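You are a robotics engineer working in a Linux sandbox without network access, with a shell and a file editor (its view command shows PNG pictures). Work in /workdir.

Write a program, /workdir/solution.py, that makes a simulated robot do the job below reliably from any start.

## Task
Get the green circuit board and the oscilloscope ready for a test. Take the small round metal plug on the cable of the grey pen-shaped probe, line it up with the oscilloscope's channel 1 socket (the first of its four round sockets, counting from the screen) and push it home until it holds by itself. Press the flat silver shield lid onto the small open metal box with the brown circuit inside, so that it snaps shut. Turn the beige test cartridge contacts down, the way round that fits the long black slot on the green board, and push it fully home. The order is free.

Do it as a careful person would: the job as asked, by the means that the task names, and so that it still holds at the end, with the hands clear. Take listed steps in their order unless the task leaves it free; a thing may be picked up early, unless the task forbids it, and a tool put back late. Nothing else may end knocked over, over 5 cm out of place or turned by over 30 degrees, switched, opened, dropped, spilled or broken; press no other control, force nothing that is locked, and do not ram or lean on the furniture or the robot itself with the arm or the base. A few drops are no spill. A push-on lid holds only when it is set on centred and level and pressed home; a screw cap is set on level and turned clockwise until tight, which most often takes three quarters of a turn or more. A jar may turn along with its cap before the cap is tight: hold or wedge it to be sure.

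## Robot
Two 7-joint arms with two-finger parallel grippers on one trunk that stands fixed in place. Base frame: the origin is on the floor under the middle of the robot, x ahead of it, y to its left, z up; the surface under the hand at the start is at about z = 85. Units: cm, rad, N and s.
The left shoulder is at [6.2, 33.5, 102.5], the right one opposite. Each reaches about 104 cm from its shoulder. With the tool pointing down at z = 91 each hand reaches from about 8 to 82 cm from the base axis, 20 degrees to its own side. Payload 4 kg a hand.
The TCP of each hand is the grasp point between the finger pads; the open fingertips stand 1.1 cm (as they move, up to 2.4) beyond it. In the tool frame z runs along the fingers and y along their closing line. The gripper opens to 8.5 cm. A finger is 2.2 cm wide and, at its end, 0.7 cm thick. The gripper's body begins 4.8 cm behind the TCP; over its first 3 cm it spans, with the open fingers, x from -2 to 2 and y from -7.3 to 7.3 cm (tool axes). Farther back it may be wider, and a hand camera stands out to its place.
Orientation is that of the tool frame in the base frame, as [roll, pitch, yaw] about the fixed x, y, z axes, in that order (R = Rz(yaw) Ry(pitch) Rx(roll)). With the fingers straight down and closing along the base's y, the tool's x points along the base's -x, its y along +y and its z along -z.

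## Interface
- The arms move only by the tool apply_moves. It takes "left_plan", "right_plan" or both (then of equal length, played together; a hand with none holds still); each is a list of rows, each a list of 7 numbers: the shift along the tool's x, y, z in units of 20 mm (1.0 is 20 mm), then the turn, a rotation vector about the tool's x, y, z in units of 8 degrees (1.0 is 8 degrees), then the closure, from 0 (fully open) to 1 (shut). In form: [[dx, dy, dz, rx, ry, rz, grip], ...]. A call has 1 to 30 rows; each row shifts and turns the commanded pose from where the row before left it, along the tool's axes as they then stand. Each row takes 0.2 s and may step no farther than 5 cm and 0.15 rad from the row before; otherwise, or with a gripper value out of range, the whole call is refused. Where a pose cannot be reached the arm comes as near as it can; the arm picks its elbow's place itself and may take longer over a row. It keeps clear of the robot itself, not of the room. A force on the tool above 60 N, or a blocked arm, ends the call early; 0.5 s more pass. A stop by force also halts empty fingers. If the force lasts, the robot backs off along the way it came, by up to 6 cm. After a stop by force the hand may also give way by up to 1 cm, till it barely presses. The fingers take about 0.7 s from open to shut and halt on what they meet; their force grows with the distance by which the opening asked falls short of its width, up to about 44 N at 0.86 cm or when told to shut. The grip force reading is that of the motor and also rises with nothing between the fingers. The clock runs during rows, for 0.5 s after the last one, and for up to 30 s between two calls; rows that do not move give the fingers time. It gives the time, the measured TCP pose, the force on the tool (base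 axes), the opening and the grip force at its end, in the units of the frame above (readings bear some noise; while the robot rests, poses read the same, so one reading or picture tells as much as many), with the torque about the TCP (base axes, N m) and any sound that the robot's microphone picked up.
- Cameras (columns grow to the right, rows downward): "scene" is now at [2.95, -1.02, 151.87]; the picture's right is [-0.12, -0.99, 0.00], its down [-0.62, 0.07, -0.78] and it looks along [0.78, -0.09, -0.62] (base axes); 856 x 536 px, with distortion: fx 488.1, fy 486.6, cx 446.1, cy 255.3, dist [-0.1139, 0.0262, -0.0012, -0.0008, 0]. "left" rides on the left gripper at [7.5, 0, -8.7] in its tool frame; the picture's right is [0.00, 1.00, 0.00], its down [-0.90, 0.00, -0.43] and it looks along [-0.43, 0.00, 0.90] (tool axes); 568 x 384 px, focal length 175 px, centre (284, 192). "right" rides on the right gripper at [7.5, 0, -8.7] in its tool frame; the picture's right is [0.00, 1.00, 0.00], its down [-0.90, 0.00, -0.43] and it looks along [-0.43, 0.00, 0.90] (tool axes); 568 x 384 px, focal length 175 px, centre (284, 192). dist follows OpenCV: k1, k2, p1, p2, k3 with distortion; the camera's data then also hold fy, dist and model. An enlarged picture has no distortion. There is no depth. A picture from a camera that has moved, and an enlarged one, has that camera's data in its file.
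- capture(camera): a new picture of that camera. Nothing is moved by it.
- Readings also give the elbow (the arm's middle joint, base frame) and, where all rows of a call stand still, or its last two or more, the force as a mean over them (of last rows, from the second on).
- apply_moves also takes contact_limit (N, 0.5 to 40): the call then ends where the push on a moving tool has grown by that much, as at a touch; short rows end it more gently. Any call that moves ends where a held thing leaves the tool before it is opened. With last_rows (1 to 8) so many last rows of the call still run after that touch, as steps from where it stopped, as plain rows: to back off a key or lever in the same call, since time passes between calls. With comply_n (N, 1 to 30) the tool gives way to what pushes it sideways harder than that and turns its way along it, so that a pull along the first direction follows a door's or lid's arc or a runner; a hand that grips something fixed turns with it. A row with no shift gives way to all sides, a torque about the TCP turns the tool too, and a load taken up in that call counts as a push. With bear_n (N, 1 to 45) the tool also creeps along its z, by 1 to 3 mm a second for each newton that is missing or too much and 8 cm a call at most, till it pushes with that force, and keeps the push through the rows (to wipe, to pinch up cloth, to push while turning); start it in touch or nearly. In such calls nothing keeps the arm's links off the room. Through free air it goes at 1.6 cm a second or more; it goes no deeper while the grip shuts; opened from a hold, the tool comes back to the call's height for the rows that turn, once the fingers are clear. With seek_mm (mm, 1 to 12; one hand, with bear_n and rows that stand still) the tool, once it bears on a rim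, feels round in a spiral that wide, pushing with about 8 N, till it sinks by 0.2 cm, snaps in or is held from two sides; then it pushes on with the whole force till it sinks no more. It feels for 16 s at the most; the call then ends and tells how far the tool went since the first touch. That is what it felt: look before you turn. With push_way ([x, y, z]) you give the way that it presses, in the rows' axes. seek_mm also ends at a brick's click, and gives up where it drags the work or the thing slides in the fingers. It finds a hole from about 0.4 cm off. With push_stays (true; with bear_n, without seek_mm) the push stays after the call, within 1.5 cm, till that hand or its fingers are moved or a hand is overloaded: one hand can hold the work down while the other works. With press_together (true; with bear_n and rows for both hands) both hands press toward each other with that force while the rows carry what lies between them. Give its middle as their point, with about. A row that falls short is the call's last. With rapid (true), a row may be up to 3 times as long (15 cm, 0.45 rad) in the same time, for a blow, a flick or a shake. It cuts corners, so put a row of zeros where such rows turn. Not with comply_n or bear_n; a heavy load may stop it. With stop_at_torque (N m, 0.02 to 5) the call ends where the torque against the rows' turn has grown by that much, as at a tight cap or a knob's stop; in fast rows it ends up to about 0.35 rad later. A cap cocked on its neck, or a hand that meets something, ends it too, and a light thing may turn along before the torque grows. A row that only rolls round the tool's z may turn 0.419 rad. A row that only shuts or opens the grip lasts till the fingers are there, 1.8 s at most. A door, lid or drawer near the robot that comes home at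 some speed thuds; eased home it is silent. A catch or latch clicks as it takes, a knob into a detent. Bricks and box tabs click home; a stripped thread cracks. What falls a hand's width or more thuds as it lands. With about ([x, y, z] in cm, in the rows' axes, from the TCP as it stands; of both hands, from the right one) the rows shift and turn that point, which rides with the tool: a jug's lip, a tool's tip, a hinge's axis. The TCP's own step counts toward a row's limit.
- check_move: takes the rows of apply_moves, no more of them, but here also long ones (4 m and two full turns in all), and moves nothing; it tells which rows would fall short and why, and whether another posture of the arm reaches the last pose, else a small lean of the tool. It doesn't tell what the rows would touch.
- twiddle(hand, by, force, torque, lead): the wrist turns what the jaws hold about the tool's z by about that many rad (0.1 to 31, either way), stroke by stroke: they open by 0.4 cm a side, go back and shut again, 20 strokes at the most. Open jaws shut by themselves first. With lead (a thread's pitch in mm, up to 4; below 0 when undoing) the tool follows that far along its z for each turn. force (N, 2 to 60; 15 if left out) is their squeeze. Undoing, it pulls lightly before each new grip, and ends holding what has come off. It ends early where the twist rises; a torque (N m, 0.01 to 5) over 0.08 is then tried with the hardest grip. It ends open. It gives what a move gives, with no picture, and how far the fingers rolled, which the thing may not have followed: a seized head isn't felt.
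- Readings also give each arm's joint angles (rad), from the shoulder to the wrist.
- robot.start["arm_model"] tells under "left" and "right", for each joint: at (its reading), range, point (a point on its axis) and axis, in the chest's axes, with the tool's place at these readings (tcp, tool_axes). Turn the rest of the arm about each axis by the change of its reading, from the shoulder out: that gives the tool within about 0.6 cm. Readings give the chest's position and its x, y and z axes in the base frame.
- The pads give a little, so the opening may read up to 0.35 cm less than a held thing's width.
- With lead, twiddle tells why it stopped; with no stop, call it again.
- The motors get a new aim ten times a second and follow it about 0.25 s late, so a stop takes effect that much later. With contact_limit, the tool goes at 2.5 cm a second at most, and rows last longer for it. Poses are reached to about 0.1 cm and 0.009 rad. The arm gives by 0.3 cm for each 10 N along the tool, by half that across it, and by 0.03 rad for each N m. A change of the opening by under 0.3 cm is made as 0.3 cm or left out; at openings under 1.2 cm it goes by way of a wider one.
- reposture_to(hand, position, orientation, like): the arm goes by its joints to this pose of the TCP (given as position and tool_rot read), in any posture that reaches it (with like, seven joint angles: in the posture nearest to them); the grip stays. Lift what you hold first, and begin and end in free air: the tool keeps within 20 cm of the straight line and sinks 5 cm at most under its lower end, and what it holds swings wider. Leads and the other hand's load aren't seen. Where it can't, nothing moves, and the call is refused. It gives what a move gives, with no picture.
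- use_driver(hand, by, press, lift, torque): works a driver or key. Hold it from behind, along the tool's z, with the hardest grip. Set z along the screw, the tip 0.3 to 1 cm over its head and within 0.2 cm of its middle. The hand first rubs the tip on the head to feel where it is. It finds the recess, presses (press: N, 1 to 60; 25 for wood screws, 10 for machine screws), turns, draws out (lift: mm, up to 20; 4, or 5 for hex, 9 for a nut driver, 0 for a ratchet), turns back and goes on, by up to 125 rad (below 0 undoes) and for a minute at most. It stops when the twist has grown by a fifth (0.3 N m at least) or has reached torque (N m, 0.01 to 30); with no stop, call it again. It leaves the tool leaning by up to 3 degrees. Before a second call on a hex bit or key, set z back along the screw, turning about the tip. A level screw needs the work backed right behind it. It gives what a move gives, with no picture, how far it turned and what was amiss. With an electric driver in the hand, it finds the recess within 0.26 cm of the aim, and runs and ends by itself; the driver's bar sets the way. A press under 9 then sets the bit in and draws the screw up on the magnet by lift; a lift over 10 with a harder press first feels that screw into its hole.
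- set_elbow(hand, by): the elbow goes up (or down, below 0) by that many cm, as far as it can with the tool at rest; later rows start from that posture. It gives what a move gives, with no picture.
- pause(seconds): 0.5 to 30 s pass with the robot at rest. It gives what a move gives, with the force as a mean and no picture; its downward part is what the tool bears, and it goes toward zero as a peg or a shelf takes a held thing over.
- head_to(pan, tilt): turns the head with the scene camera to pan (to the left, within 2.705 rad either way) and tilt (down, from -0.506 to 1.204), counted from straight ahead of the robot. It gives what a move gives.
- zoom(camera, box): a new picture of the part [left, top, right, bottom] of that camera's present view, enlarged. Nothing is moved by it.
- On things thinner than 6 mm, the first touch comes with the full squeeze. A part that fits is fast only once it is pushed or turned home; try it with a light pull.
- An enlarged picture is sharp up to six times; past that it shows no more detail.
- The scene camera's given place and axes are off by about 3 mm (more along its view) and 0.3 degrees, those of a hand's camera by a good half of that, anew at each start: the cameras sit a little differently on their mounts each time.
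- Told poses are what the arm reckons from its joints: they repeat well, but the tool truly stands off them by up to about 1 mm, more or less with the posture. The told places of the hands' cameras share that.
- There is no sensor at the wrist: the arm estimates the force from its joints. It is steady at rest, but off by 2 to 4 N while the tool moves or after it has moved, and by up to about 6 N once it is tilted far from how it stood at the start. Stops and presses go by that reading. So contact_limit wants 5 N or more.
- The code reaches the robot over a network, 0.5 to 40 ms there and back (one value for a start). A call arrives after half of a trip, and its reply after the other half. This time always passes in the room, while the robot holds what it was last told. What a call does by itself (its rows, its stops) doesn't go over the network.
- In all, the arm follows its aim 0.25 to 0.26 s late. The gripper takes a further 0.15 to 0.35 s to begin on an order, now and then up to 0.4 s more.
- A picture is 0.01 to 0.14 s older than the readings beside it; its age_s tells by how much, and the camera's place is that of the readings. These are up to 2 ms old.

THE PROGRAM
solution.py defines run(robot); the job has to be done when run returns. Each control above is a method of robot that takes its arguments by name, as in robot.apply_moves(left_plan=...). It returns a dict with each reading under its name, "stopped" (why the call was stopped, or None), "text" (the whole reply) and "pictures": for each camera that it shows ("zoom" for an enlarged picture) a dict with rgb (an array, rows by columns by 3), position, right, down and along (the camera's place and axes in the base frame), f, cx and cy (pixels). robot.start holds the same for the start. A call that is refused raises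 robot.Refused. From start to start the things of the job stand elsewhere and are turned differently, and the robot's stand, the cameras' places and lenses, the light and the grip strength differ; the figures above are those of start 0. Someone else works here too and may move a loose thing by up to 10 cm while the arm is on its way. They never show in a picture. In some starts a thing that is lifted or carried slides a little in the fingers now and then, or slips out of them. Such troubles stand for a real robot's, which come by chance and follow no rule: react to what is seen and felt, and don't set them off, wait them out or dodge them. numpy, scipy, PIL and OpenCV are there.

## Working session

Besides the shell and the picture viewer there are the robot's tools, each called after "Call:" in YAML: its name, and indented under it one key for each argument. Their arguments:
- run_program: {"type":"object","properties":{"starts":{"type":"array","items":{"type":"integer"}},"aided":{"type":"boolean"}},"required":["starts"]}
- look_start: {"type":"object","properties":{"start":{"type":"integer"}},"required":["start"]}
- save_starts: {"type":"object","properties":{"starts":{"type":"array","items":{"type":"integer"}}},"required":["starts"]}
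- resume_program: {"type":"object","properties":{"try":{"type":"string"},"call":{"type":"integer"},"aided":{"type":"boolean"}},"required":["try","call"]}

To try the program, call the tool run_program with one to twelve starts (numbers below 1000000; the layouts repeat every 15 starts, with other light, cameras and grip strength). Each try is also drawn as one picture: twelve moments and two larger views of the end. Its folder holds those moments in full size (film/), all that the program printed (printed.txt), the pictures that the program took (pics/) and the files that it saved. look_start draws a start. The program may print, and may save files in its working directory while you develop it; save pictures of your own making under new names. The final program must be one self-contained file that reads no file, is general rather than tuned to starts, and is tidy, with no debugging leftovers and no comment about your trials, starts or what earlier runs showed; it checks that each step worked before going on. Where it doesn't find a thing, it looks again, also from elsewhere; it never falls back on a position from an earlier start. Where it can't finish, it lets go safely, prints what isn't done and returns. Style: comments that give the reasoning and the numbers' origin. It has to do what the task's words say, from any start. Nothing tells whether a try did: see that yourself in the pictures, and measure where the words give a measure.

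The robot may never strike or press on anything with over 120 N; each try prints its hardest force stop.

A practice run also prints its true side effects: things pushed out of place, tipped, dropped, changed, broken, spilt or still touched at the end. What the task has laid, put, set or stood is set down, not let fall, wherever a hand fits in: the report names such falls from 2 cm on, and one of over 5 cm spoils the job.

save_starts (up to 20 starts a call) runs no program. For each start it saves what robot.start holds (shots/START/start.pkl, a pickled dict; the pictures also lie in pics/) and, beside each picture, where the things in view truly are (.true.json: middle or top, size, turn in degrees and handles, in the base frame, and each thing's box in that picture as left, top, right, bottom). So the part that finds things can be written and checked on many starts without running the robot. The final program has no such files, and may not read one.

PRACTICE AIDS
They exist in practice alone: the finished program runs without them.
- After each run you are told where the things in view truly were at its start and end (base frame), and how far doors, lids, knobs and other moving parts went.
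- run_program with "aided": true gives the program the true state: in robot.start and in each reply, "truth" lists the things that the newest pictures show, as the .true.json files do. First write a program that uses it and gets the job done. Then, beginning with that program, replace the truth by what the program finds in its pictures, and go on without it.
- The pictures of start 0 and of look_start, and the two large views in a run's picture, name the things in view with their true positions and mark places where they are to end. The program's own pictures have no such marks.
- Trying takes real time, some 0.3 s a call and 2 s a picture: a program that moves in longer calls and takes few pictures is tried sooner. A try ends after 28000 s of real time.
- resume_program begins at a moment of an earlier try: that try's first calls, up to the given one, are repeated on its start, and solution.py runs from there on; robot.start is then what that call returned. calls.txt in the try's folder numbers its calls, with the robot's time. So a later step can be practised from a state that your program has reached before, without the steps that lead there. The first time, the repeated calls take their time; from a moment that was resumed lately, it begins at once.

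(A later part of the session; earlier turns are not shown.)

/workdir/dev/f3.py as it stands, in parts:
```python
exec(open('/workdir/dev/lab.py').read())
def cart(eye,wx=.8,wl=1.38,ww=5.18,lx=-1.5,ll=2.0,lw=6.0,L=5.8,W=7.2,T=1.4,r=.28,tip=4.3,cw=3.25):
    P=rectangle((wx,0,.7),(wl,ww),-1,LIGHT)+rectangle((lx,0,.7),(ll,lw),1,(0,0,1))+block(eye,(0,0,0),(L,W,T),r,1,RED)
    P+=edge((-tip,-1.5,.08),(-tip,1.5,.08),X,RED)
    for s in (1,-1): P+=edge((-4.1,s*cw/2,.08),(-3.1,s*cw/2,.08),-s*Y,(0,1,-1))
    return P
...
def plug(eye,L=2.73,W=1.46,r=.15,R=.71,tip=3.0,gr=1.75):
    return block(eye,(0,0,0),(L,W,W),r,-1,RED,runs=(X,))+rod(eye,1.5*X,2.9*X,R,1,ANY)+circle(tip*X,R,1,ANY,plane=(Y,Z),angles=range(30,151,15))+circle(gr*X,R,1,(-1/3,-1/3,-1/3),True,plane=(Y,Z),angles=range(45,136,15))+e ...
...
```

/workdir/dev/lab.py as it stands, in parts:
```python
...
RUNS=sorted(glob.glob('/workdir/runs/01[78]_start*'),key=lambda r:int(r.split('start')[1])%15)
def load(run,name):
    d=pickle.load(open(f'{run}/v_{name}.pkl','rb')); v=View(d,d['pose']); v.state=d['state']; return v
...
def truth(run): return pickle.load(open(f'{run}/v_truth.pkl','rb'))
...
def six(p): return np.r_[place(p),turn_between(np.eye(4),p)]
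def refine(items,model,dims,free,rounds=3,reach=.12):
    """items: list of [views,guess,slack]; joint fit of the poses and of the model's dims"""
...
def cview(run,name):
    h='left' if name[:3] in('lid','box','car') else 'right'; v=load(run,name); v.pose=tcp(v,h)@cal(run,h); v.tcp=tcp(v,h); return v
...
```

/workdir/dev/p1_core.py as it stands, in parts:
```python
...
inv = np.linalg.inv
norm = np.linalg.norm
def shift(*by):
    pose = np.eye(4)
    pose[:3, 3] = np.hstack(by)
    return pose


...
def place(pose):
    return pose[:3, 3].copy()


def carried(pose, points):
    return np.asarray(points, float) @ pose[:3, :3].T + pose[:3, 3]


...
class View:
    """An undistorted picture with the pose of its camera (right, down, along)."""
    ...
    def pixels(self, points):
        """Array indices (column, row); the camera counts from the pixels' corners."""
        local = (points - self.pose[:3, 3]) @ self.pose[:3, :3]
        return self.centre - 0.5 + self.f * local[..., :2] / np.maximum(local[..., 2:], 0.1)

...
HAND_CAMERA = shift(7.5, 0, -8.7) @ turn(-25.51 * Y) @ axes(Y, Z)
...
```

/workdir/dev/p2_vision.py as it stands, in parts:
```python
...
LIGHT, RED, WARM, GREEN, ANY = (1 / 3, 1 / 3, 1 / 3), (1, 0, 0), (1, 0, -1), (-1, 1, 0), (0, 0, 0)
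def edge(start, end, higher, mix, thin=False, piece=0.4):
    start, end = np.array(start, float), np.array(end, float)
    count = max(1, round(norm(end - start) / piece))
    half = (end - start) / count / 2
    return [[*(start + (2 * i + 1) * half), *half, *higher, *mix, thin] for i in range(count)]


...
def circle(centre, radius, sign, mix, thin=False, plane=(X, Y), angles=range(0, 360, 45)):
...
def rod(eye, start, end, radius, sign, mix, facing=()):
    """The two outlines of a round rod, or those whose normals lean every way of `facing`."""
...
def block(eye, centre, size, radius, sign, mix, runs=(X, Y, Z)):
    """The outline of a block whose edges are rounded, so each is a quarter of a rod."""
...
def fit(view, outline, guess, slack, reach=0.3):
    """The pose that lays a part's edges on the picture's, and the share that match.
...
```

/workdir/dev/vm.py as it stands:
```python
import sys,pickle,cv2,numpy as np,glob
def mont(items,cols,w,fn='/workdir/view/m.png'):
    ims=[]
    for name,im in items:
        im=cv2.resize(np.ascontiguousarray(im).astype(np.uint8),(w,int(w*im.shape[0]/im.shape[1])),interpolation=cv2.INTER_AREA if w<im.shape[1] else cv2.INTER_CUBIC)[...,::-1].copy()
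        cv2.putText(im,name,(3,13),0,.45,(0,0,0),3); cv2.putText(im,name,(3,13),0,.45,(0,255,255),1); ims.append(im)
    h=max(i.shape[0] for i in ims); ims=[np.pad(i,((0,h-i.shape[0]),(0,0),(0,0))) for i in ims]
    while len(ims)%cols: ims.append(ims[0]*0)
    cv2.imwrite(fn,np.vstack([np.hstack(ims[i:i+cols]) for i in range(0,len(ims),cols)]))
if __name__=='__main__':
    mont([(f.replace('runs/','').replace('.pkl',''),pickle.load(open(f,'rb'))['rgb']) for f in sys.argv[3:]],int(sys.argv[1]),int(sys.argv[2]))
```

View /workdir/view/sock.png

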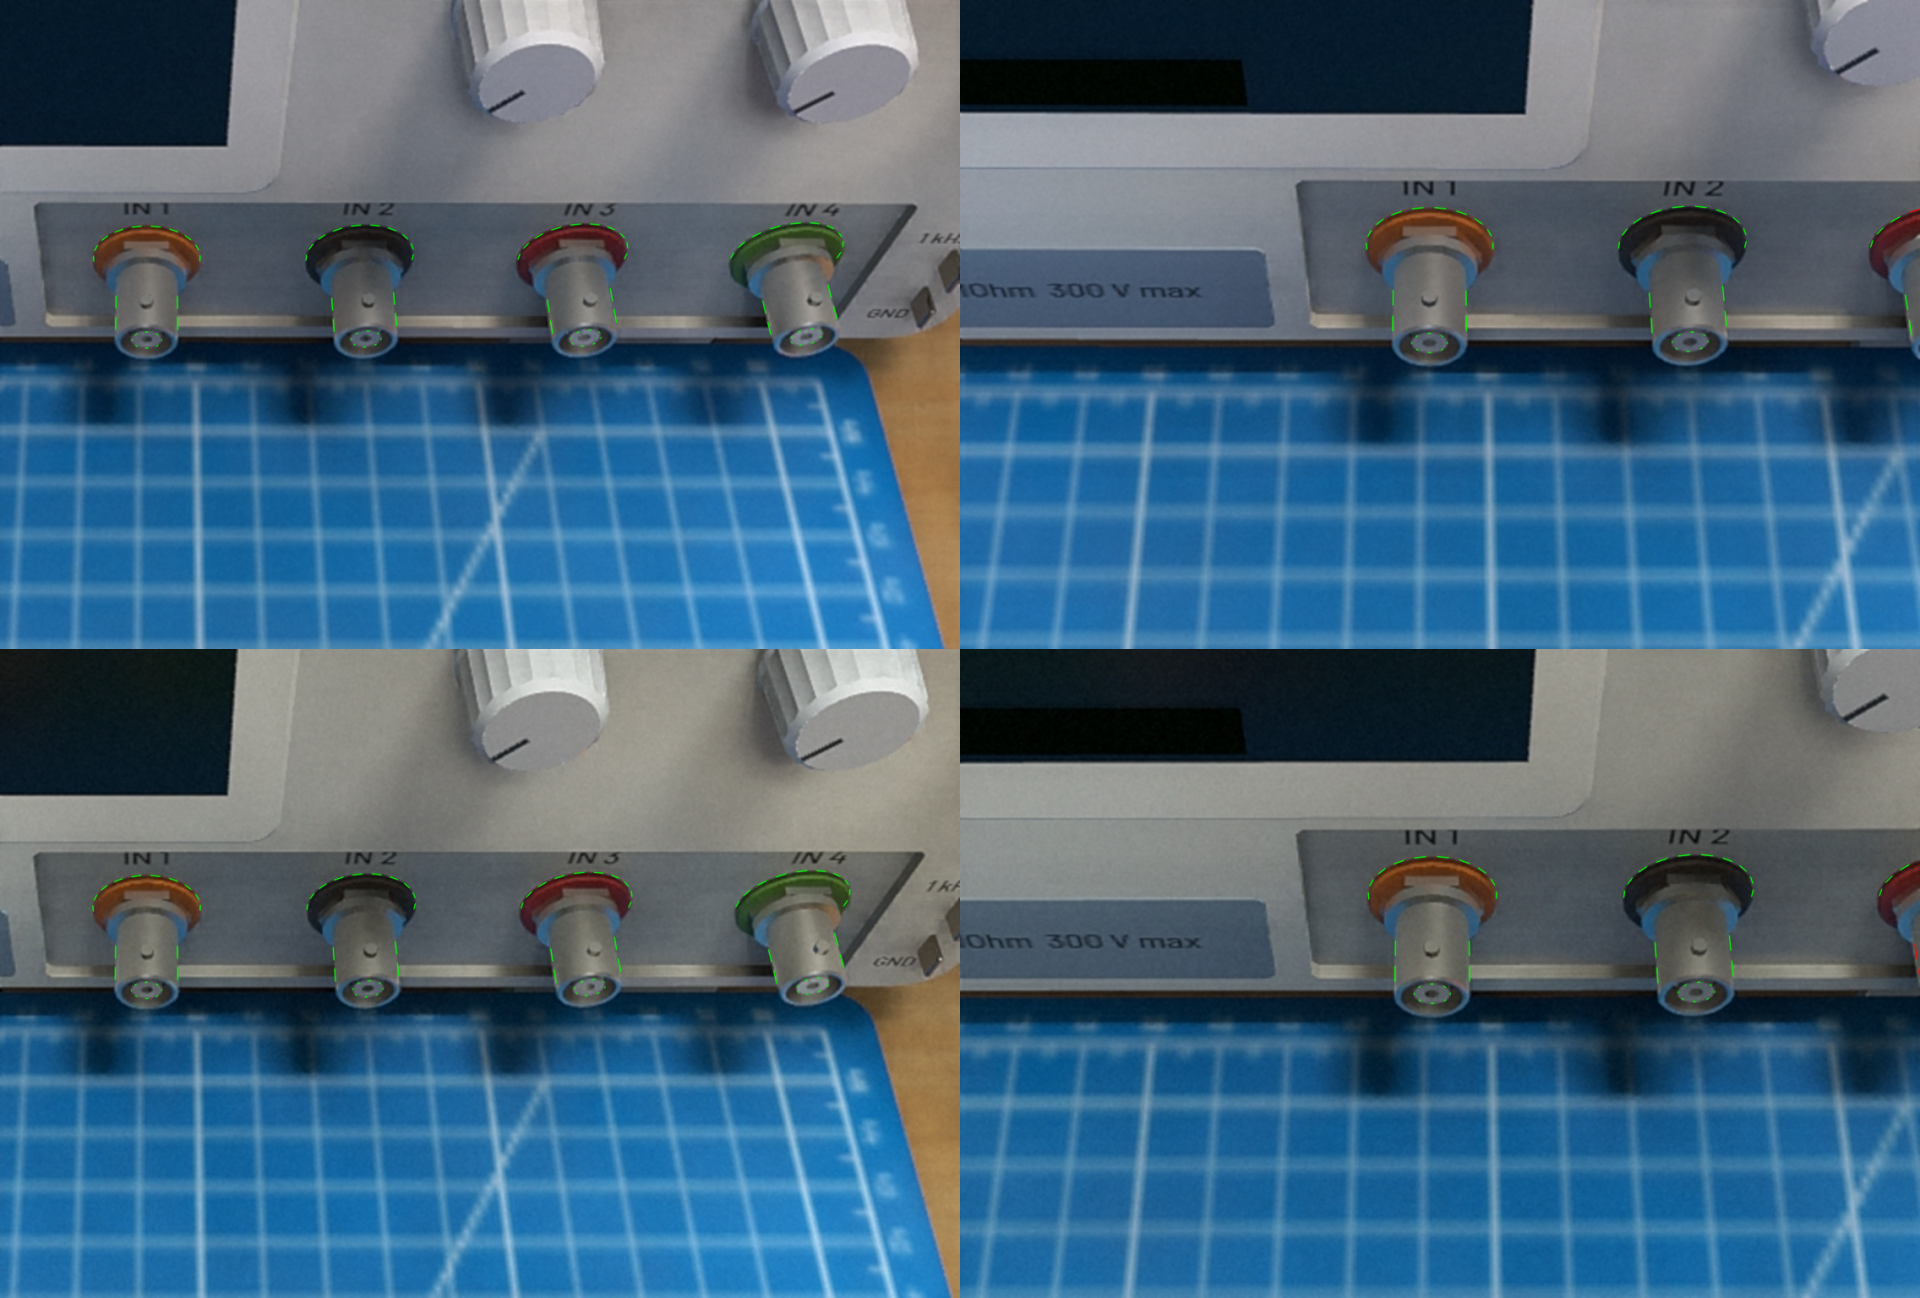

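```bash
cd /workdir; time python3 dev/f3.py cart plug; python3 -c "
import json
for t in json.load(open('shots/0/pics/000_scene.true.json')) if 0 else []: print(t)
"; ls shots/0/pics; grep -o '"name": "oscilloscope"[^}]*}' -z shots/0/pics/*scene.true.json | tr -d '\n ' 
```

```text
cart 18_start15 [ 0.122  0.152  0.215 -0.075  0.821] [ 0.144  0.129  0.224 -0.101  0.919]
cart 18_start16 [-0.032  0.269 -0.145  0.217  0.814] [-0.024  0.293 -0.161  0.184  0.897]
cart 18_start17 [ 0.068  0.092  0.07  -0.056  0.793] [ 0.051  0.133  0.033 -0.033  0.912]
cart 017_start3 [ 0.081  0.056  0.032 -0.093  0.843] [ 0.075  0.066  0.051 -0.128  0.904]
cart 017_start4 [0.135 0.025 0.211 0.081 0.807] [0.122 0.066 0.196 0.013 0.912]
cart 18_start20 [ 0.078  0.262  0.125 -0.002  0.836] [0.07  0.257 0.113 0.059 0.912]
cart 18_start21 [-0.004  0.118 -0.021 -0.025  0.786] [ 0.027  0.096 -0.004 -0.096  0.89 ]
cart 18_start22 [ 0.001 -0.05  -0.035  0.086  0.821] [ 0.019 -0.023 -0.02   0.01   0.912]
cart 017_start8 [0.076 0.209 0.046 0.033 0.821] [ 0.078  0.149  0.093 -0.015  0.912]
cart 18_start24 [ 0.043  0.064 -0.011  0.056  0.793] [ 0.018  0.036 -0.006 -0.075  0.912]
cart 17_start10 [ 0.064  0.055  0.034 -0.084  0.829] [0.06  0.062 0.036 0.027 0.912]
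cart 18_start26 [0.067 0.128 0.055 0.047 0.8  ] [0.071 0.141 0.063 0.009 0.89 ]
cart 18_start27 [ 0.057  0.077  0.031 -0.111  0.814] [ 0.064  0.082  0.042 -0.143  0.904]
cart 18_start28 [ 0.088  0.086  0.07  -0.029  0.793] [ 0.073  0.09   0.045 -0.084  0.89 ]
cart 18_start29 [ 0.071  0.032  0.003 -0.05   0.8  ] [ 0.068  0.042  0.015 -0.043  0.882]
{'wx': 0.81, 'wl': 1.379, 'ww': 5.18, 'lx': -1.495, 'll': 2.004, 'lw': 6.001, 'L': 5.799, 'W': 7.192, 'T': 1.4, 'r': 0.223, 'tip': 4.245, 'cw': 3.381} med 0.0049 n 4043
[ 0.058  0.107  0.007  0.05   0.027 -0.014] [0.04  0.081 0.088 0.281 0.17  0.081]
plug 18_start15 [-0.106 -0.098 -0.414 -0.372  0.568] [-0.203 -0.111 -0.234 -0.603  0.784]
plug 18_start16 [ 0.064 -0.151 -0.27  -0.201  0.568] [-0.053 -0.129 -0.068 -0.431  0.811]
plug 18_start17 [ 0.023 -0.013 -0.256 -0.322  0.568] [-0.092 -0.042 -0.101 -0.34   0.811]
plug 017_start3 [ 0.017  0.031 -0.251 -0.211  0.568] [-0.099  0.002 -0.093 -0.423  0.811]
plug 017_start4 [-0.005 -0.092 -0.26  -0.324  0.568] [-0.111 -0.085 -0.128 -0.405  0.784]
plug 18_start20 [ 0.016 -0.036 -0.331 -0.329  0.568] [-0.114 -0.068 -0.13  -0.358  0.811]
plug 18_start21 [-0.042 -0.085 -0.189 -0.275  0.568] [-0.121 -0.033 -0.131 -0.392  0.784]
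plug 18_start22 [ 0.07   0.053 -0.249 -0.287  0.568] [-0.054  0.032 -0.053 -0.35   0.811]
plug 017_start8 [ 0.038  0.023 -0.179 -0.201  0.568] [-0.076 -0.011 -0.047 -0.387  0.811]
plug 18_start24 [ 0.062  0.021 -0.152 -0.064  0.568] [-0.018  0.001 -0.015 -0.2    0.784]
plug 17_start10 [ 0.018  0.007 -0.246 -0.146  0.568] [-0.084 -0.017 -0.047 -0.402  0.811]
plug 18_start26 [-0.016 -0.004 -0.372 -0.389  0.568] [-0.106 -0.038 -0.15  -0.354  0.811]
plug 18_start27 [ 0.069  0.09  -0.257 -0.052  0.568] [-0.058  0.063 -0.054  0.053  0.784]
plug 18_start28 [ 0.013  0.007 -0.327 -0.255  0.568] [-0.108 -0.039 -0.125 -0.559  0.811]
plug 18_start29 [-0.     0.016 -0.313 -0.282  0.568] [-0.09   0.006 -0.106 -0.27   0.811]
{'L': 2.669, 'W': 1.474, 'r': 0.15, 'R': 0.724, 'tip': 3.0, 'gr': 1.669} med 0.0042 n 1008
[-0.14  -0.03  -0.037 -0.289  0.765 -0.2  ] [0.048 0.05  0.096 0.107 0.366 0.103]
000_left.json
000_left.png
000_left.true.json
000_right.json
000_right.png
000_right.true.json
000_scene.json
000_scene.png
000_scene.true.json
"name":"oscilloscope","centre":[96.7,7.8,94.3],"size":[31.2,18.7,13.7],"yaw":-90.0,"tilt":90,"foot_top_z":[85.0,103.7],"box":[279,158,431,252]}
real	0m25.835s
user	0m25.683s
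sys	0m0.178s
```

```bash
cd /workdir; python3 - <<'EOF'
import cv2,numpy as np
a=cv2.imread('view/plug.png'); b=cv2.imread('view/cart.png')
cv2.imwrite('view/m.png',np.vstack([a[:648],b[:648]]))
EOF
```

```text
(no output)
```

View /workdir/view/m.png

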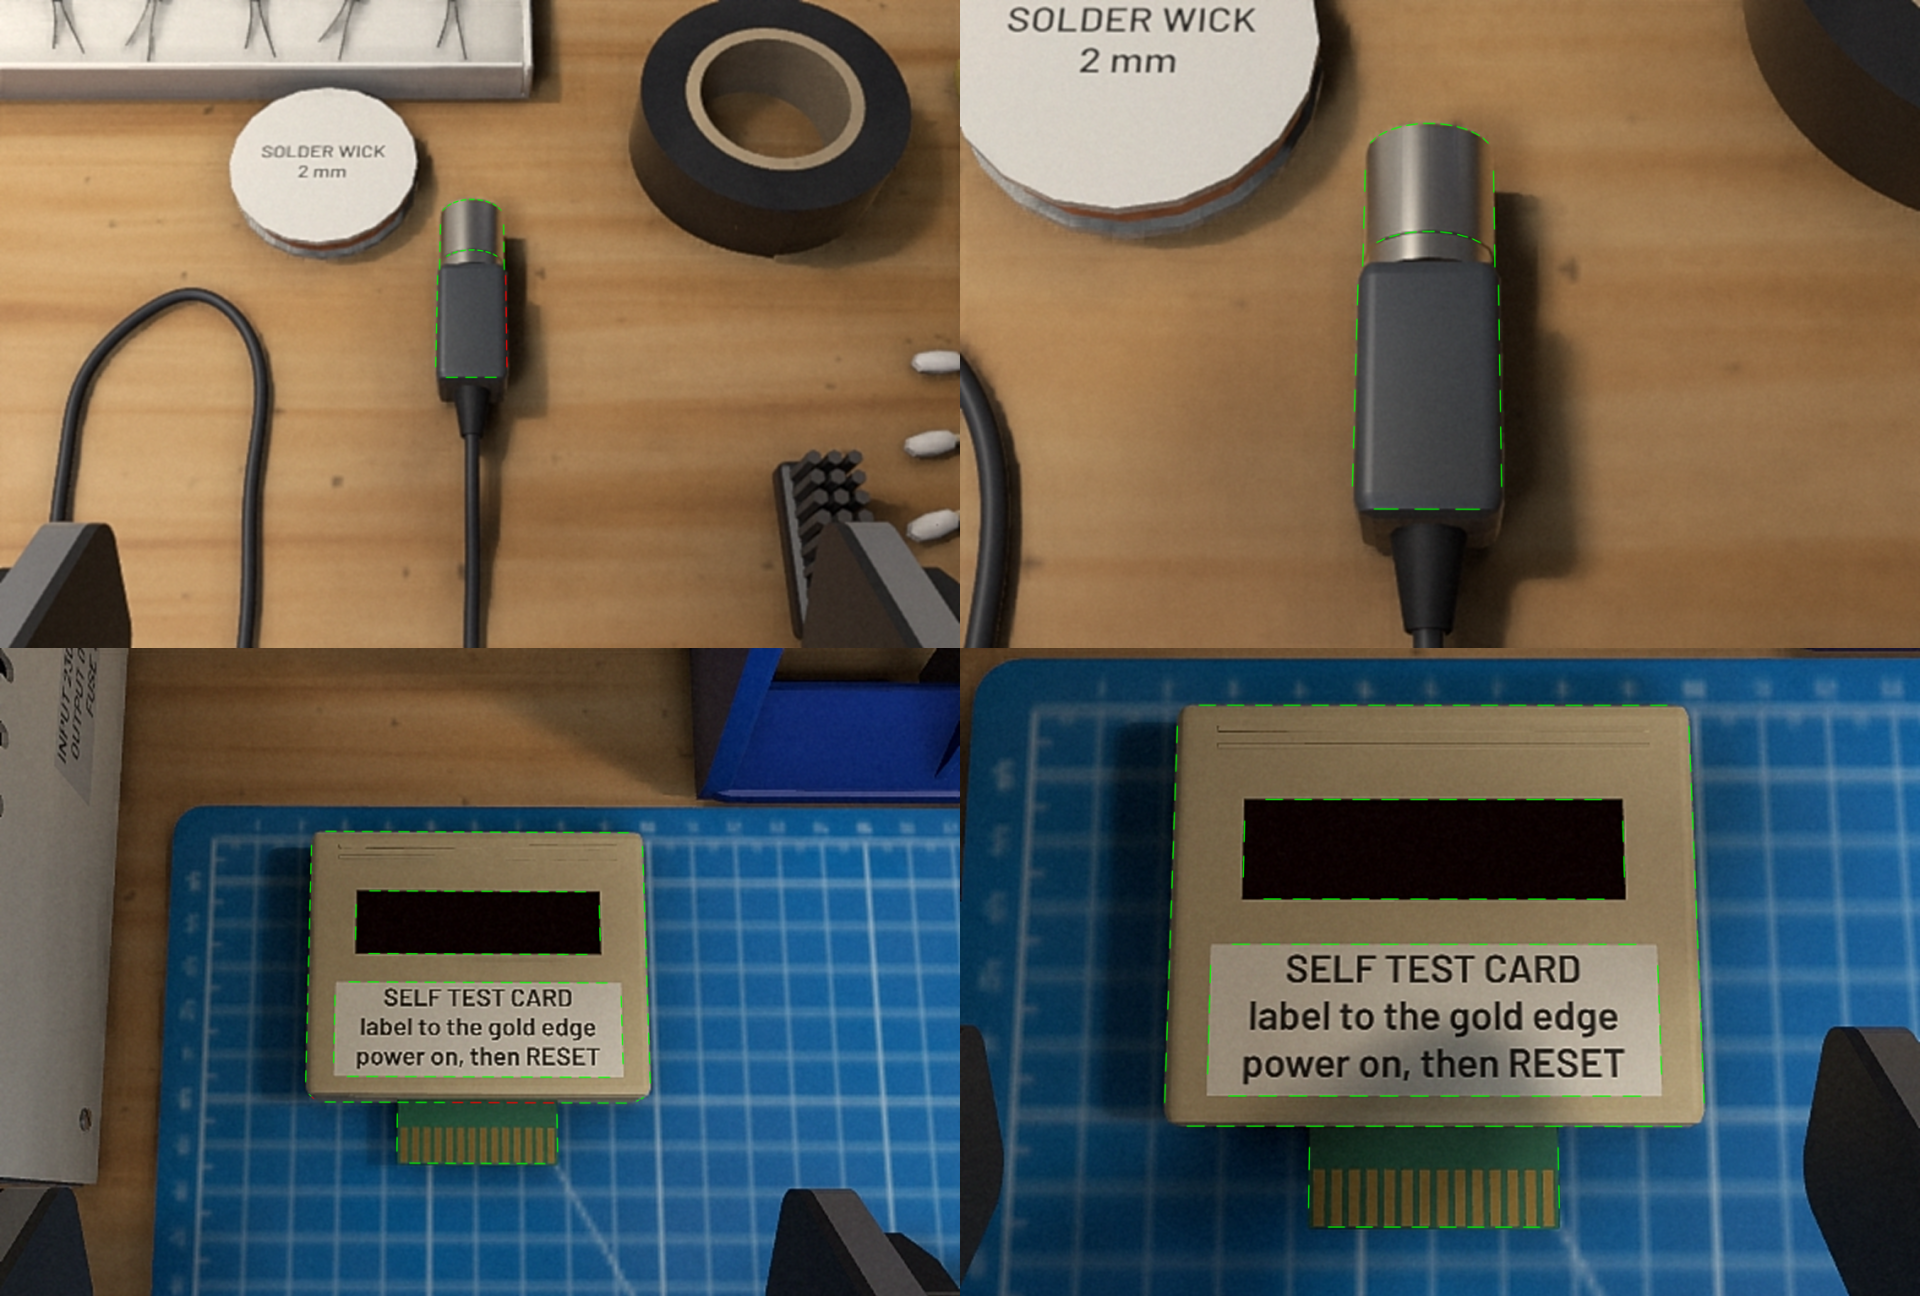

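```bash
cd /workdir; cat > dev/f4.py <<'EOF'
exec(open('/workdir/dev/lab.py').read())
def sock(eye,pitch=3.4,r1=.23,r3=.85,back=1.55,tube=.483,rise=0.0,out=0.0):
    P=[]
    for i in range(4):
        c=i*np.array([out,-pitch,rise])
        P+=circle(c,r1,1,LIGHT,plane=(Y,Z))+circle(c+back*X,r3,1,ANY,plane=(Y,Z),angles=range(0,181,20))+rod(eye,c+.1*X,c+.9*X,tube,1,ANY)
    return P
def plug(eye,L=2.7,W=1.474,r=.15,R=.724,tip=3.0,gr=1.67):
    return block(eye,(0,0,0),(L,W,W),r,1,ANY,runs=(X,Y))+rod(eye,1.5*X,2.9*X,R,1,ANY)+circle(tip*X,R,1,ANY,plane=(Y,Z),angles=range(30,151,15))+circle(gr*X,R,1,(-1/3,-1/3,-1/3),True,plane=(Y,Z),angles=range(45,136,15))+edge((-L/2,-.6,W/2-r),(-L/2,.6,W/2-r),X,LIGHT)
import inspect
for name,model,free,views in (('sock',sock,'r1 r3 back tube pitch rise','abc'),('plug',plug,'L W R gr tip','ab')):
    dims={k:p.default for k,p in inspect.signature(model).parameters.items() if k!='eye'}
    items=[]
    for r in RUNS:
        vs=[cview(r,name+'_'+k) for k in views]; g=truth(r)[name]@shift(-.1,0,-.05)
        p,q=fit(vs[1],model,g,[1,1,.1,.01,.01,3],.25)
        items.append([vs,p,[1,1,1,.01,.01,10],truth(r)[name]])
    d,ps=refine([i[:3] for i in items],model,dims,free.split())
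    S=np.array([six(inv(i[3])@p) for i,p in zip(items,ps)]); print(S.mean(0),S.std(0))
    for k in range(len(views)):
        F=[fit(it[0][k],lambda e:model(e,**d),p,[1,1,1,.01,.01,10],.1) for it,p in zip(items,ps)]
        S=np.array([np.r_[six(inv(p)@f),q] for p,(f,q) in zip(ps,F)]); print(' view',k,S.mean(0),S.std(0))
EOF
python3 dev/f4.py
cat > dev/f5.py <<'EOF'
exec(open('/workdir/dev/lab.py').read())
def ortho(views,pose,z,hx,hy,res=.05):
    gx,gy=np.meshgrid(np.arange(-hx,hx,res),np.arange(hy,-hy,-res)); P=carried(pose,np.stack([gx,gy,0*gx+z],-1))
    v=min(views,key=lambda v:norm(v.pixels(place(pose))-v.centre) if len(views)>1 else 0); uv=v.pixels(P).astype(np.float32)
    im=cv2.remap(v.rgb,uv[...,0],uv[...,1],cv2.INTER_LINEAR).astype(np.uint8)
    for a in range(-int(hx),int(hx)+1):
        for b in range(-int(hy),int(hy)+1): cv2.circle(im,(int((a+hx)/res),int((hy-b)/res)),1,(255,0,255) if a or b else (255,255,0),-1)
    return im
it=[]
for r in (RUNS[1],RUNS[4],RUNS[5]):
    tiles=[load(r,f'tile{i}') for i in range(6)]; T=truth(r)
    for n,z in (('box',-1),('slot',-1),('sock',0),('plug',0),('cart',.7)):
        it.append((n,ortho(tiles,T[n]@shift(0,-3*(n=='sock'),0),z,9,9)))
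r=RUNS[1]; T=truth(r)
for n,z in (('box',-1),('slot',-1),('sock',0),('plug',0),('cart',.7)): it.append((n,ortho([cview(r,n+'_a')],T[n]@shift(0,-3*(n=='sock')+.29*(n=='box'),0),z,9,9)))
mont(it,5,380)
EOF
python3 dev/f5.py
```

```text
{'pitch': 3.4, 'r1': 0.231, 'r3': 0.854, 'back': 1.551, 'tube': 0.483, 'rise': 0.046, 'out': 0.0} med 0.0069 n 3268
[-0.063 -0.003 -0.184 -0.009 -0.    -0.111] [0.04  0.03  0.053 0.005 0.001 0.095]
 view 0 [-0.024 -0.01   0.034 -0.001 -0.001 -0.045  0.935] [0.089 0.039 0.091 0.002 0.    0.115 0.165]
 view 1 [-0.002  0.003  0.006 -0.002 -0.    -0.009  0.98 ] [0.011 0.004 0.014 0.002 0.    0.035 0.009]
 view 2 [ 0.002 -0.002 -0.007  0.001  0.     0.035  0.531] [0.009 0.006 0.015 0.001 0.    0.03  0.019]
{'L': 2.712, 'W': 1.513, 'r': 0.15, 'R': 0.721, 'tip': 2.969, 'gr': 1.648} med 0.006 n 1186
[-0.104 -0.045 -0.071  0.     0.001  0.072] [0.044 0.05  0.082 0.    0.002 0.117]
 view 0 [ 0.025 -0.002 -0.04   0.     0.     0.032  0.865] [0.032 0.022 0.05  0.    0.    0.096 0.041]
 view 1 [ 0.004 -0.002 -0.004  0.    -0.    -0.019  0.929] [0.022 0.003 0.051 0.    0.    0.102 0.006]
```

View /workdir/view/m.png

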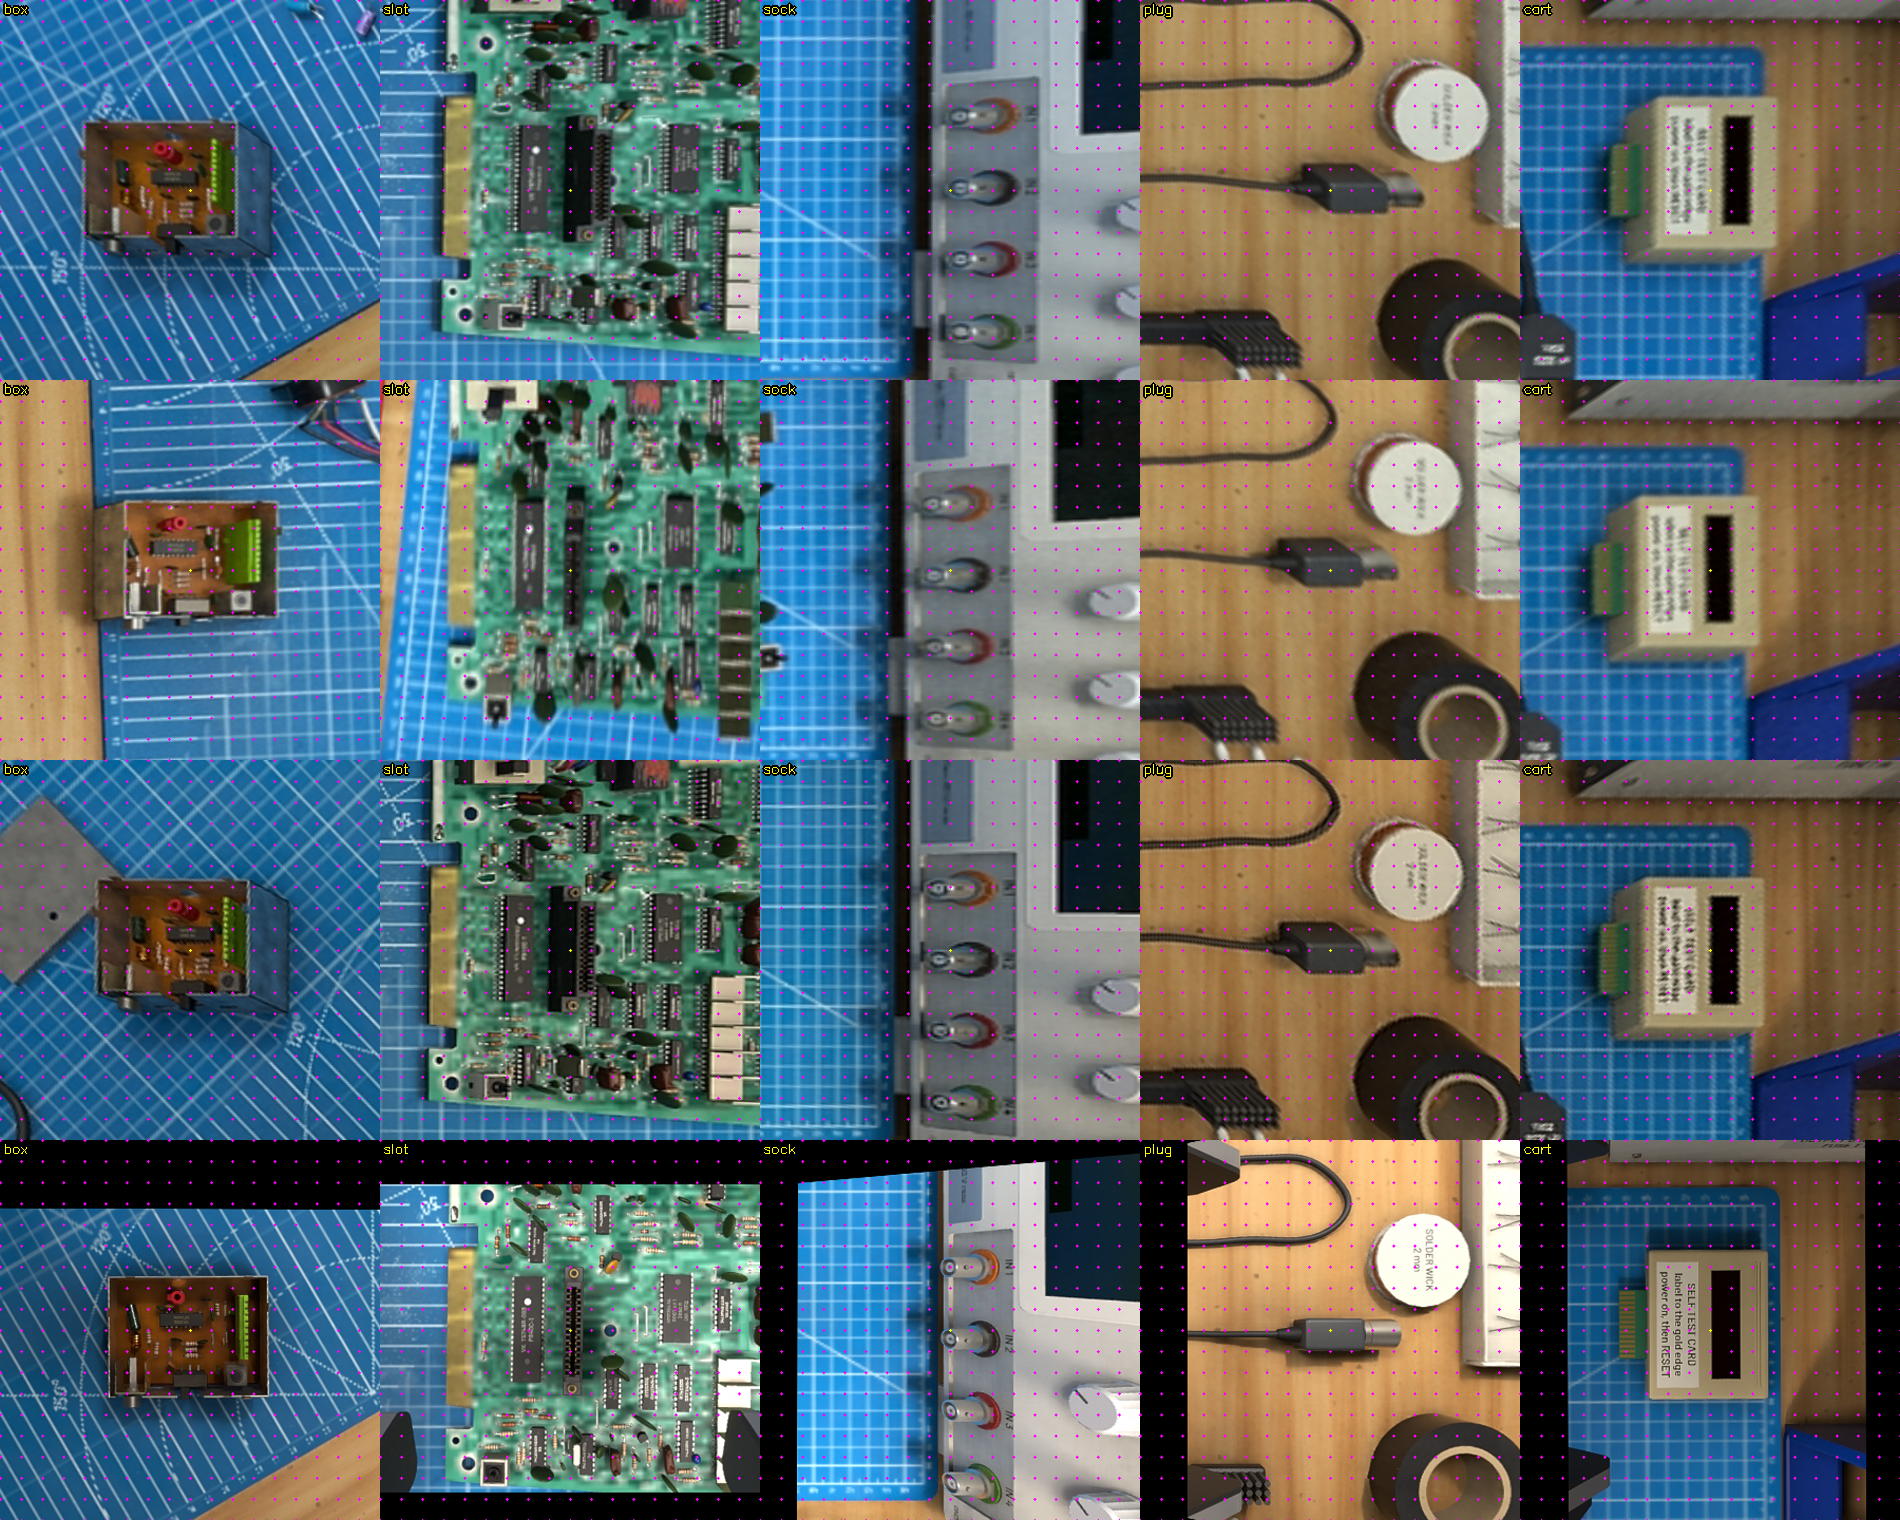

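```bash
cd /workdir; cat > dev/f6.py <<'EOF'
exec(open('/workdir/dev/lab.py').read())
PAT=dict(
 lid=[('grey',(0,0,0),(4.9,6.6))],
 box=[('brown',(0,.29,0),(6.6,4.8)),('lime',(2.55,.4,-.7),(.3,2.8)),('red',(-.55,1.94,-.7),(.5,.5))],
 cart=[('beige',(2.2,0,.7),(.9,6.4)),('window',(.8,0,.7),(1,4.8)),('label',(-1.5,0,.7),(1.6,5.6)),('card',(-3.8,0,.1),(.7,3))],
 slot=[('gold',(-5.25,0,-1.5),(.8,6.6)),('ic',(-2.1,0,-1.05),(1.1,4.8)),('slot',(0,0,0),(.6,4.2)),('green',(-3.9,0,-1.5),(1.2,5)),('green2',(2.9,0.5,-1.5),(1,4))],
 sock=[('orange',(1.4,0,.55),(.2,.6)),('red',(1.4,-6.8,.65),(.2,.6)),('green',(1.4,-10.2,.7),(.2,.6)),('screen',(1.2,4,4.5),(1,6)),('panel',(1.2,-5,2.2),(.6,8))],
 plug=[('body',(0,0,.7),(2.3,1.0)),('barrel',(2.2,0,.7),(1.1,.8)),('wood',(0,1.8,-.7),(3,.6)),('wood2',(0,-1.6,-.7),(3,.6))])
for n,ps in PAT.items():
    for name,c,s in ps:
        for kind in ('head','hand'):
            H=[]
            for r in RUNS:
                if n=='box' and r.endswith('t8') and kind=='hand': continue
                T=truth(r)[n]; gx,gy=np.meshgrid(np.linspace(-.5,.5,9)*s[0],np.linspace(-.5,.5,9)*s[1]); P=carried(T,np.stack([gx,gy,0*gx],-1)+c)
                v=cview(r,n+'_a') if kind=='hand' else min([load(r,f'tile{i}') for i in range(6)],key=lambda v:norm(v.pixels(place(T))-v.centre))
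                uv=v.pixels(P).astype(np.float32); H.append(cv2.cvtColor(cv2.remap(v.rgb,uv[...,0],uv[...,1],1)/255,cv2.COLOR_RGB2HSV).reshape(-1,3))
            H=np.array(H); H[...,0]=(H[...,0]+40)%360-40; M=np.median(H,1); A=np.percentile(H.reshape(-1,3),[10,90],axis=0)
            print(f'{n:5}{name:7}{kind}',' | '.join(f'{k} med {M[:,i].min():.2f}..{M[:,i].max():.2f} all {A[0,i]:.2f}..{A[1,i]:.2f}' for i,k in enumerate('HSV')))
EOF
python3 dev/f6.py
python3 - <<'EOF'
exec(open('/workdir/dev/lab.py').read())
C=pickle.load(open('dev/cal0.pkl','rb')); S=pickle.load(open('shots/0/start.pkl','rb'))
for h in ('left','right'):
    v=View(S['pictures'][h],HAND_CAMERA); p,q=fit(v,finger_edges,np.eye(4),[.3,.3,.3,.01,.01,.01],.6); print(h,q,place(inv(HAND_CAMERA)@inv(p)@HAND_CAMERA),C[h][:3],np.degrees(C[h][3:6]))
EOF
```

```text
lid  grey   head H med 21.52..211.40 all 43.45..209.02 | S med 0.02..0.11 all 0.02..0.30 | V med 0.39..0.55 all 0.39..0.55
lid  grey   hand H med 8.24..179.08 all 22.82..171.91 | S med 0.02..0.16 all 0.02..0.15 | V med 0.46..0.71 all 0.43..0.73
box  brown  head H med 26.20..36.84 all 23.14..202.78 | S med 0.50..0.72 all 0.15..0.92 | V med 0.25..0.47 all 0.18..0.54
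box  brown  hand H med 23.27..29.33 all 22.29..77.28 | S med 0.65..0.77 all 0.18..0.89 | V med 0.18..0.42 all 0.13..0.53
box  lime   head H med 28.82..207.32 all 34.83..82.16 | S med 0.51..0.97 all 0.55..0.99 | V med 0.21..0.58 all 0.22..0.58
box  lime   hand H med 72.59..81.92 all 40.58..81.99 | S med 0.71..0.89 all 0.65..0.92 | V med 0.25..0.62 all 0.25..0.62
box  red    head H med -0.90..204.61 all -2.09..31.41 | S med 0.38..0.86 all 0.42..0.90 | V med 0.25..0.56 all 0.28..0.60
box  red    hand H med -2.38..0.54 all -3.27..9.74 | S med 0.74..0.83 all 0.67..0.98 | V med 0.23..0.63 all 0.18..0.65
cart beige  head H med 31.95..51.47 all 32.19..48.42 | S med 0.25..0.53 all 0.28..0.54 | V med 0.50..0.77 all 0.50..0.72
cart beige  hand H med 32.90..47.35 all 36.35..46.26 | S med 0.31..0.43 all 0.30..0.40 | V med 0.43..0.64 all 0.45..0.63
cart window head H med 5.33..48.44 all 0.00..47.08 | S med 0.25..0.92 all 0.25..1.00 | V med 0.03..0.72 all 0.03..0.67
cart window hand H med 0.00..1.66 all -5.30..7.45 | S med 0.88..0.94 all 0.76..1.00 | V med 0.02..0.05 all 0.03..0.05
cart label  head H med 35.36..81.97 all 41.50..67.68 | S med 0.08..0.24 all 0.07..0.27 | V med 0.58..0.85 all 0.50..0.85
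cart label  hand H med 28.80..69.60 all 33.94..63.82 | S med 0.09..0.24 all 0.09..0.23 | V med 0.53..0.81 all 0.38..0.79
cart card   head H med 74.84..173.32 all 63.49..148.18 | S med 0.20..0.55 all 0.25..0.56 | V med 0.28..0.38 all 0.28..0.38
cart card   hand H med 52.23..84.11 all 41.41..115.88 | S med 0.40..0.49 all 0.36..0.61 | V med 0.28..0.41 all 0.29..0.45
slot gold   head H med 42.88..148.32 all 44.38..157.41 | S med 0.29..0.51 all 0.24..0.51 | V med 0.53..0.72 all 0.49..0.73
slot gold   hand H med 43.00..49.32 all 42.85..53.70 | S med 0.34..0.52 all 0.29..0.52 | V med 0.43..0.68 all 0.42..0.71
slot ic     head H med 25.17..167.95 all 35.26..167.77 | S med 0.03..0.38 all 0.03..0.49 | V med 0.23..0.32 all 0.22..0.45
slot ic     hand H med 22.07..227.59 all 22.56..208.41 | S med 0.02..0.12 all 0.02..0.14 | V med 0.19..0.31 all 0.17..0.37
slot slot   head H med 28.07..163.54 all 30.72..164.05 | S med 0.11..0.34 all 0.05..0.43 | V med 0.09..0.42 all 0.07..0.52
slot slot   hand H med 23.94..95.35 all 17.36..159.73 | S med 0.03..0.43 all 0.02..0.71 | V med 0.07..0.43 all 0.02..0.36
slot green  head H med 148.09..163.74 all 142.96..162.96 | S med 0.36..0.48 all 0.21..0.53 | V med 0.45..0.65 all 0.39..0.68
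slot green  hand H med 152.05..165.32 all 150.01..163.52 | S med 0.38..0.45 all 0.28..0.48 | V med 0.38..0.58 all 0.34..0.60
slot green2 head H med 148.22..163.33 all 144.19..163.27 | S med 0.40..0.49 all 0.22..0.53 | V med 0.48..0.63 all 0.35..0.69
slot green2 hand H med 149.09..162.97 all 146.53..162.35 | S med 0.35..0.43 all 0.22..0.45 | V med 0.43..0.68 all 0.37..0.70
sock orange head H med 21.58..213.96 all 20.13..211.90 | S med 0.05..0.56 all 0.04..0.43 | V med 0.35..0.52 all 0.35..0.50
sock orange hand H med 21.79..24.92 all 21.15..25.00 | S med 0.13..0.79 all 0.37..0.84 | V med 0.37..0.57 all 0.37..0.62
sock red    head H med -11.73..212.85 all -2.83..212.85 | S med 0.03..0.43 all 0.02..0.32 | V med 0.30..0.51 all 0.31..0.49
sock red    hand H med -0.97..6.61 all -0.65..7.93 | S med 0.07..0.70 all 0.29..0.75 | V med 0.30..0.47 all 0.29..0.49
sock green  head H med 67.11..214.37 all 87.87..208.39 | S med 0.01..0.31 all 0.02..0.24 | V med 0.28..0.54 all 0.28..0.52
sock green  hand H med 79.23..136.36 all 82.45..100.34 | S med 0.06..0.58 all 0.16..0.65 | V med 0.25..0.42 all 0.24..0.45
sock screen head H med 156.00..206.86 all 168.75..205.90 | S med 0.37..0.79 all 0.49..0.77 | V med 0.08..0.18 all 0.09..0.17
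sock screen hand H med 0.00..205.01 all 0.00..206.69 | S med 0.00..0.82 all 0.00..0.85 | V med 0.00..0.19 all 0.00..0.19
sock panel  head H med 7.75..213.45 all 47.87..211.85 | S med 0.02..0.12 all 0.02..0.11 | V med 0.56..0.73 all 0.55..0.73
sock panel  hand H med 33.36..238.29 all 32.44..229.56 | S med 0.02..0.07 all 0.01..0.07 | V med 0.52..0.76 all 0.52..0.72
plug body   head H med 31.42..203.34 all 31.79..206.83 | S med 0.03..0.47 all 0.03..0.49 | V med 0.21..0.61 all 0.22..0.59
plug body   hand H med 41.92..222.16 all 41.11..218.30 | S med 0.01..0.09 all 0.02..0.09 | V med 0.23..0.36 all 0.23..0.34
plug barrel head H med 29.29..63.59 all 31.56..42.26 | S med 0.10..0.53 all 0.13..0.54 | V med 0.27..0.70 all 0.26..0.68
plug barrel hand H med 27.86..55.67 all 28.57..51.44 | S med 0.07..0.19 all 0.06..0.22 | V med 0.31..0.62 all 0.28..0.64
plug wood   head H med 30.75..36.86 all 31.70..36.34 | S med 0.47..0.58 all 0.47..0.57 | V med 0.48..0.76 all 0.52..0.68
plug wood   hand H med 31.14..35.51 all 31.19..35.14 | S med 0.47..0.54 all 0.46..0.54 | V med 0.54..0.84 all 0.57..0.71
plug wood2  head H med 30.69..38.66 all 31.68..73.73 | S med 0.14..0.51 all 0.06..0.54 | V med 0.21..0.71 all 0.22..0.65
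plug wood2  hand H med 30.96..35.49 all 30.94..35.03 | S med 0.47..0.56 all 0.47..0.58 | V med 0.38..0.59 all 0.28..0.63
left 0.6904761904761905 [0.022 0.135 0.082] [0.04  0.085 0.05 ] [-0.036 -0.081  0.01 ]
right 0.6428571428571429 [-0.185  0.24  -0.141] [-0.214  0.142 -0.214] [-0.042  0.126  0.02 ]
```

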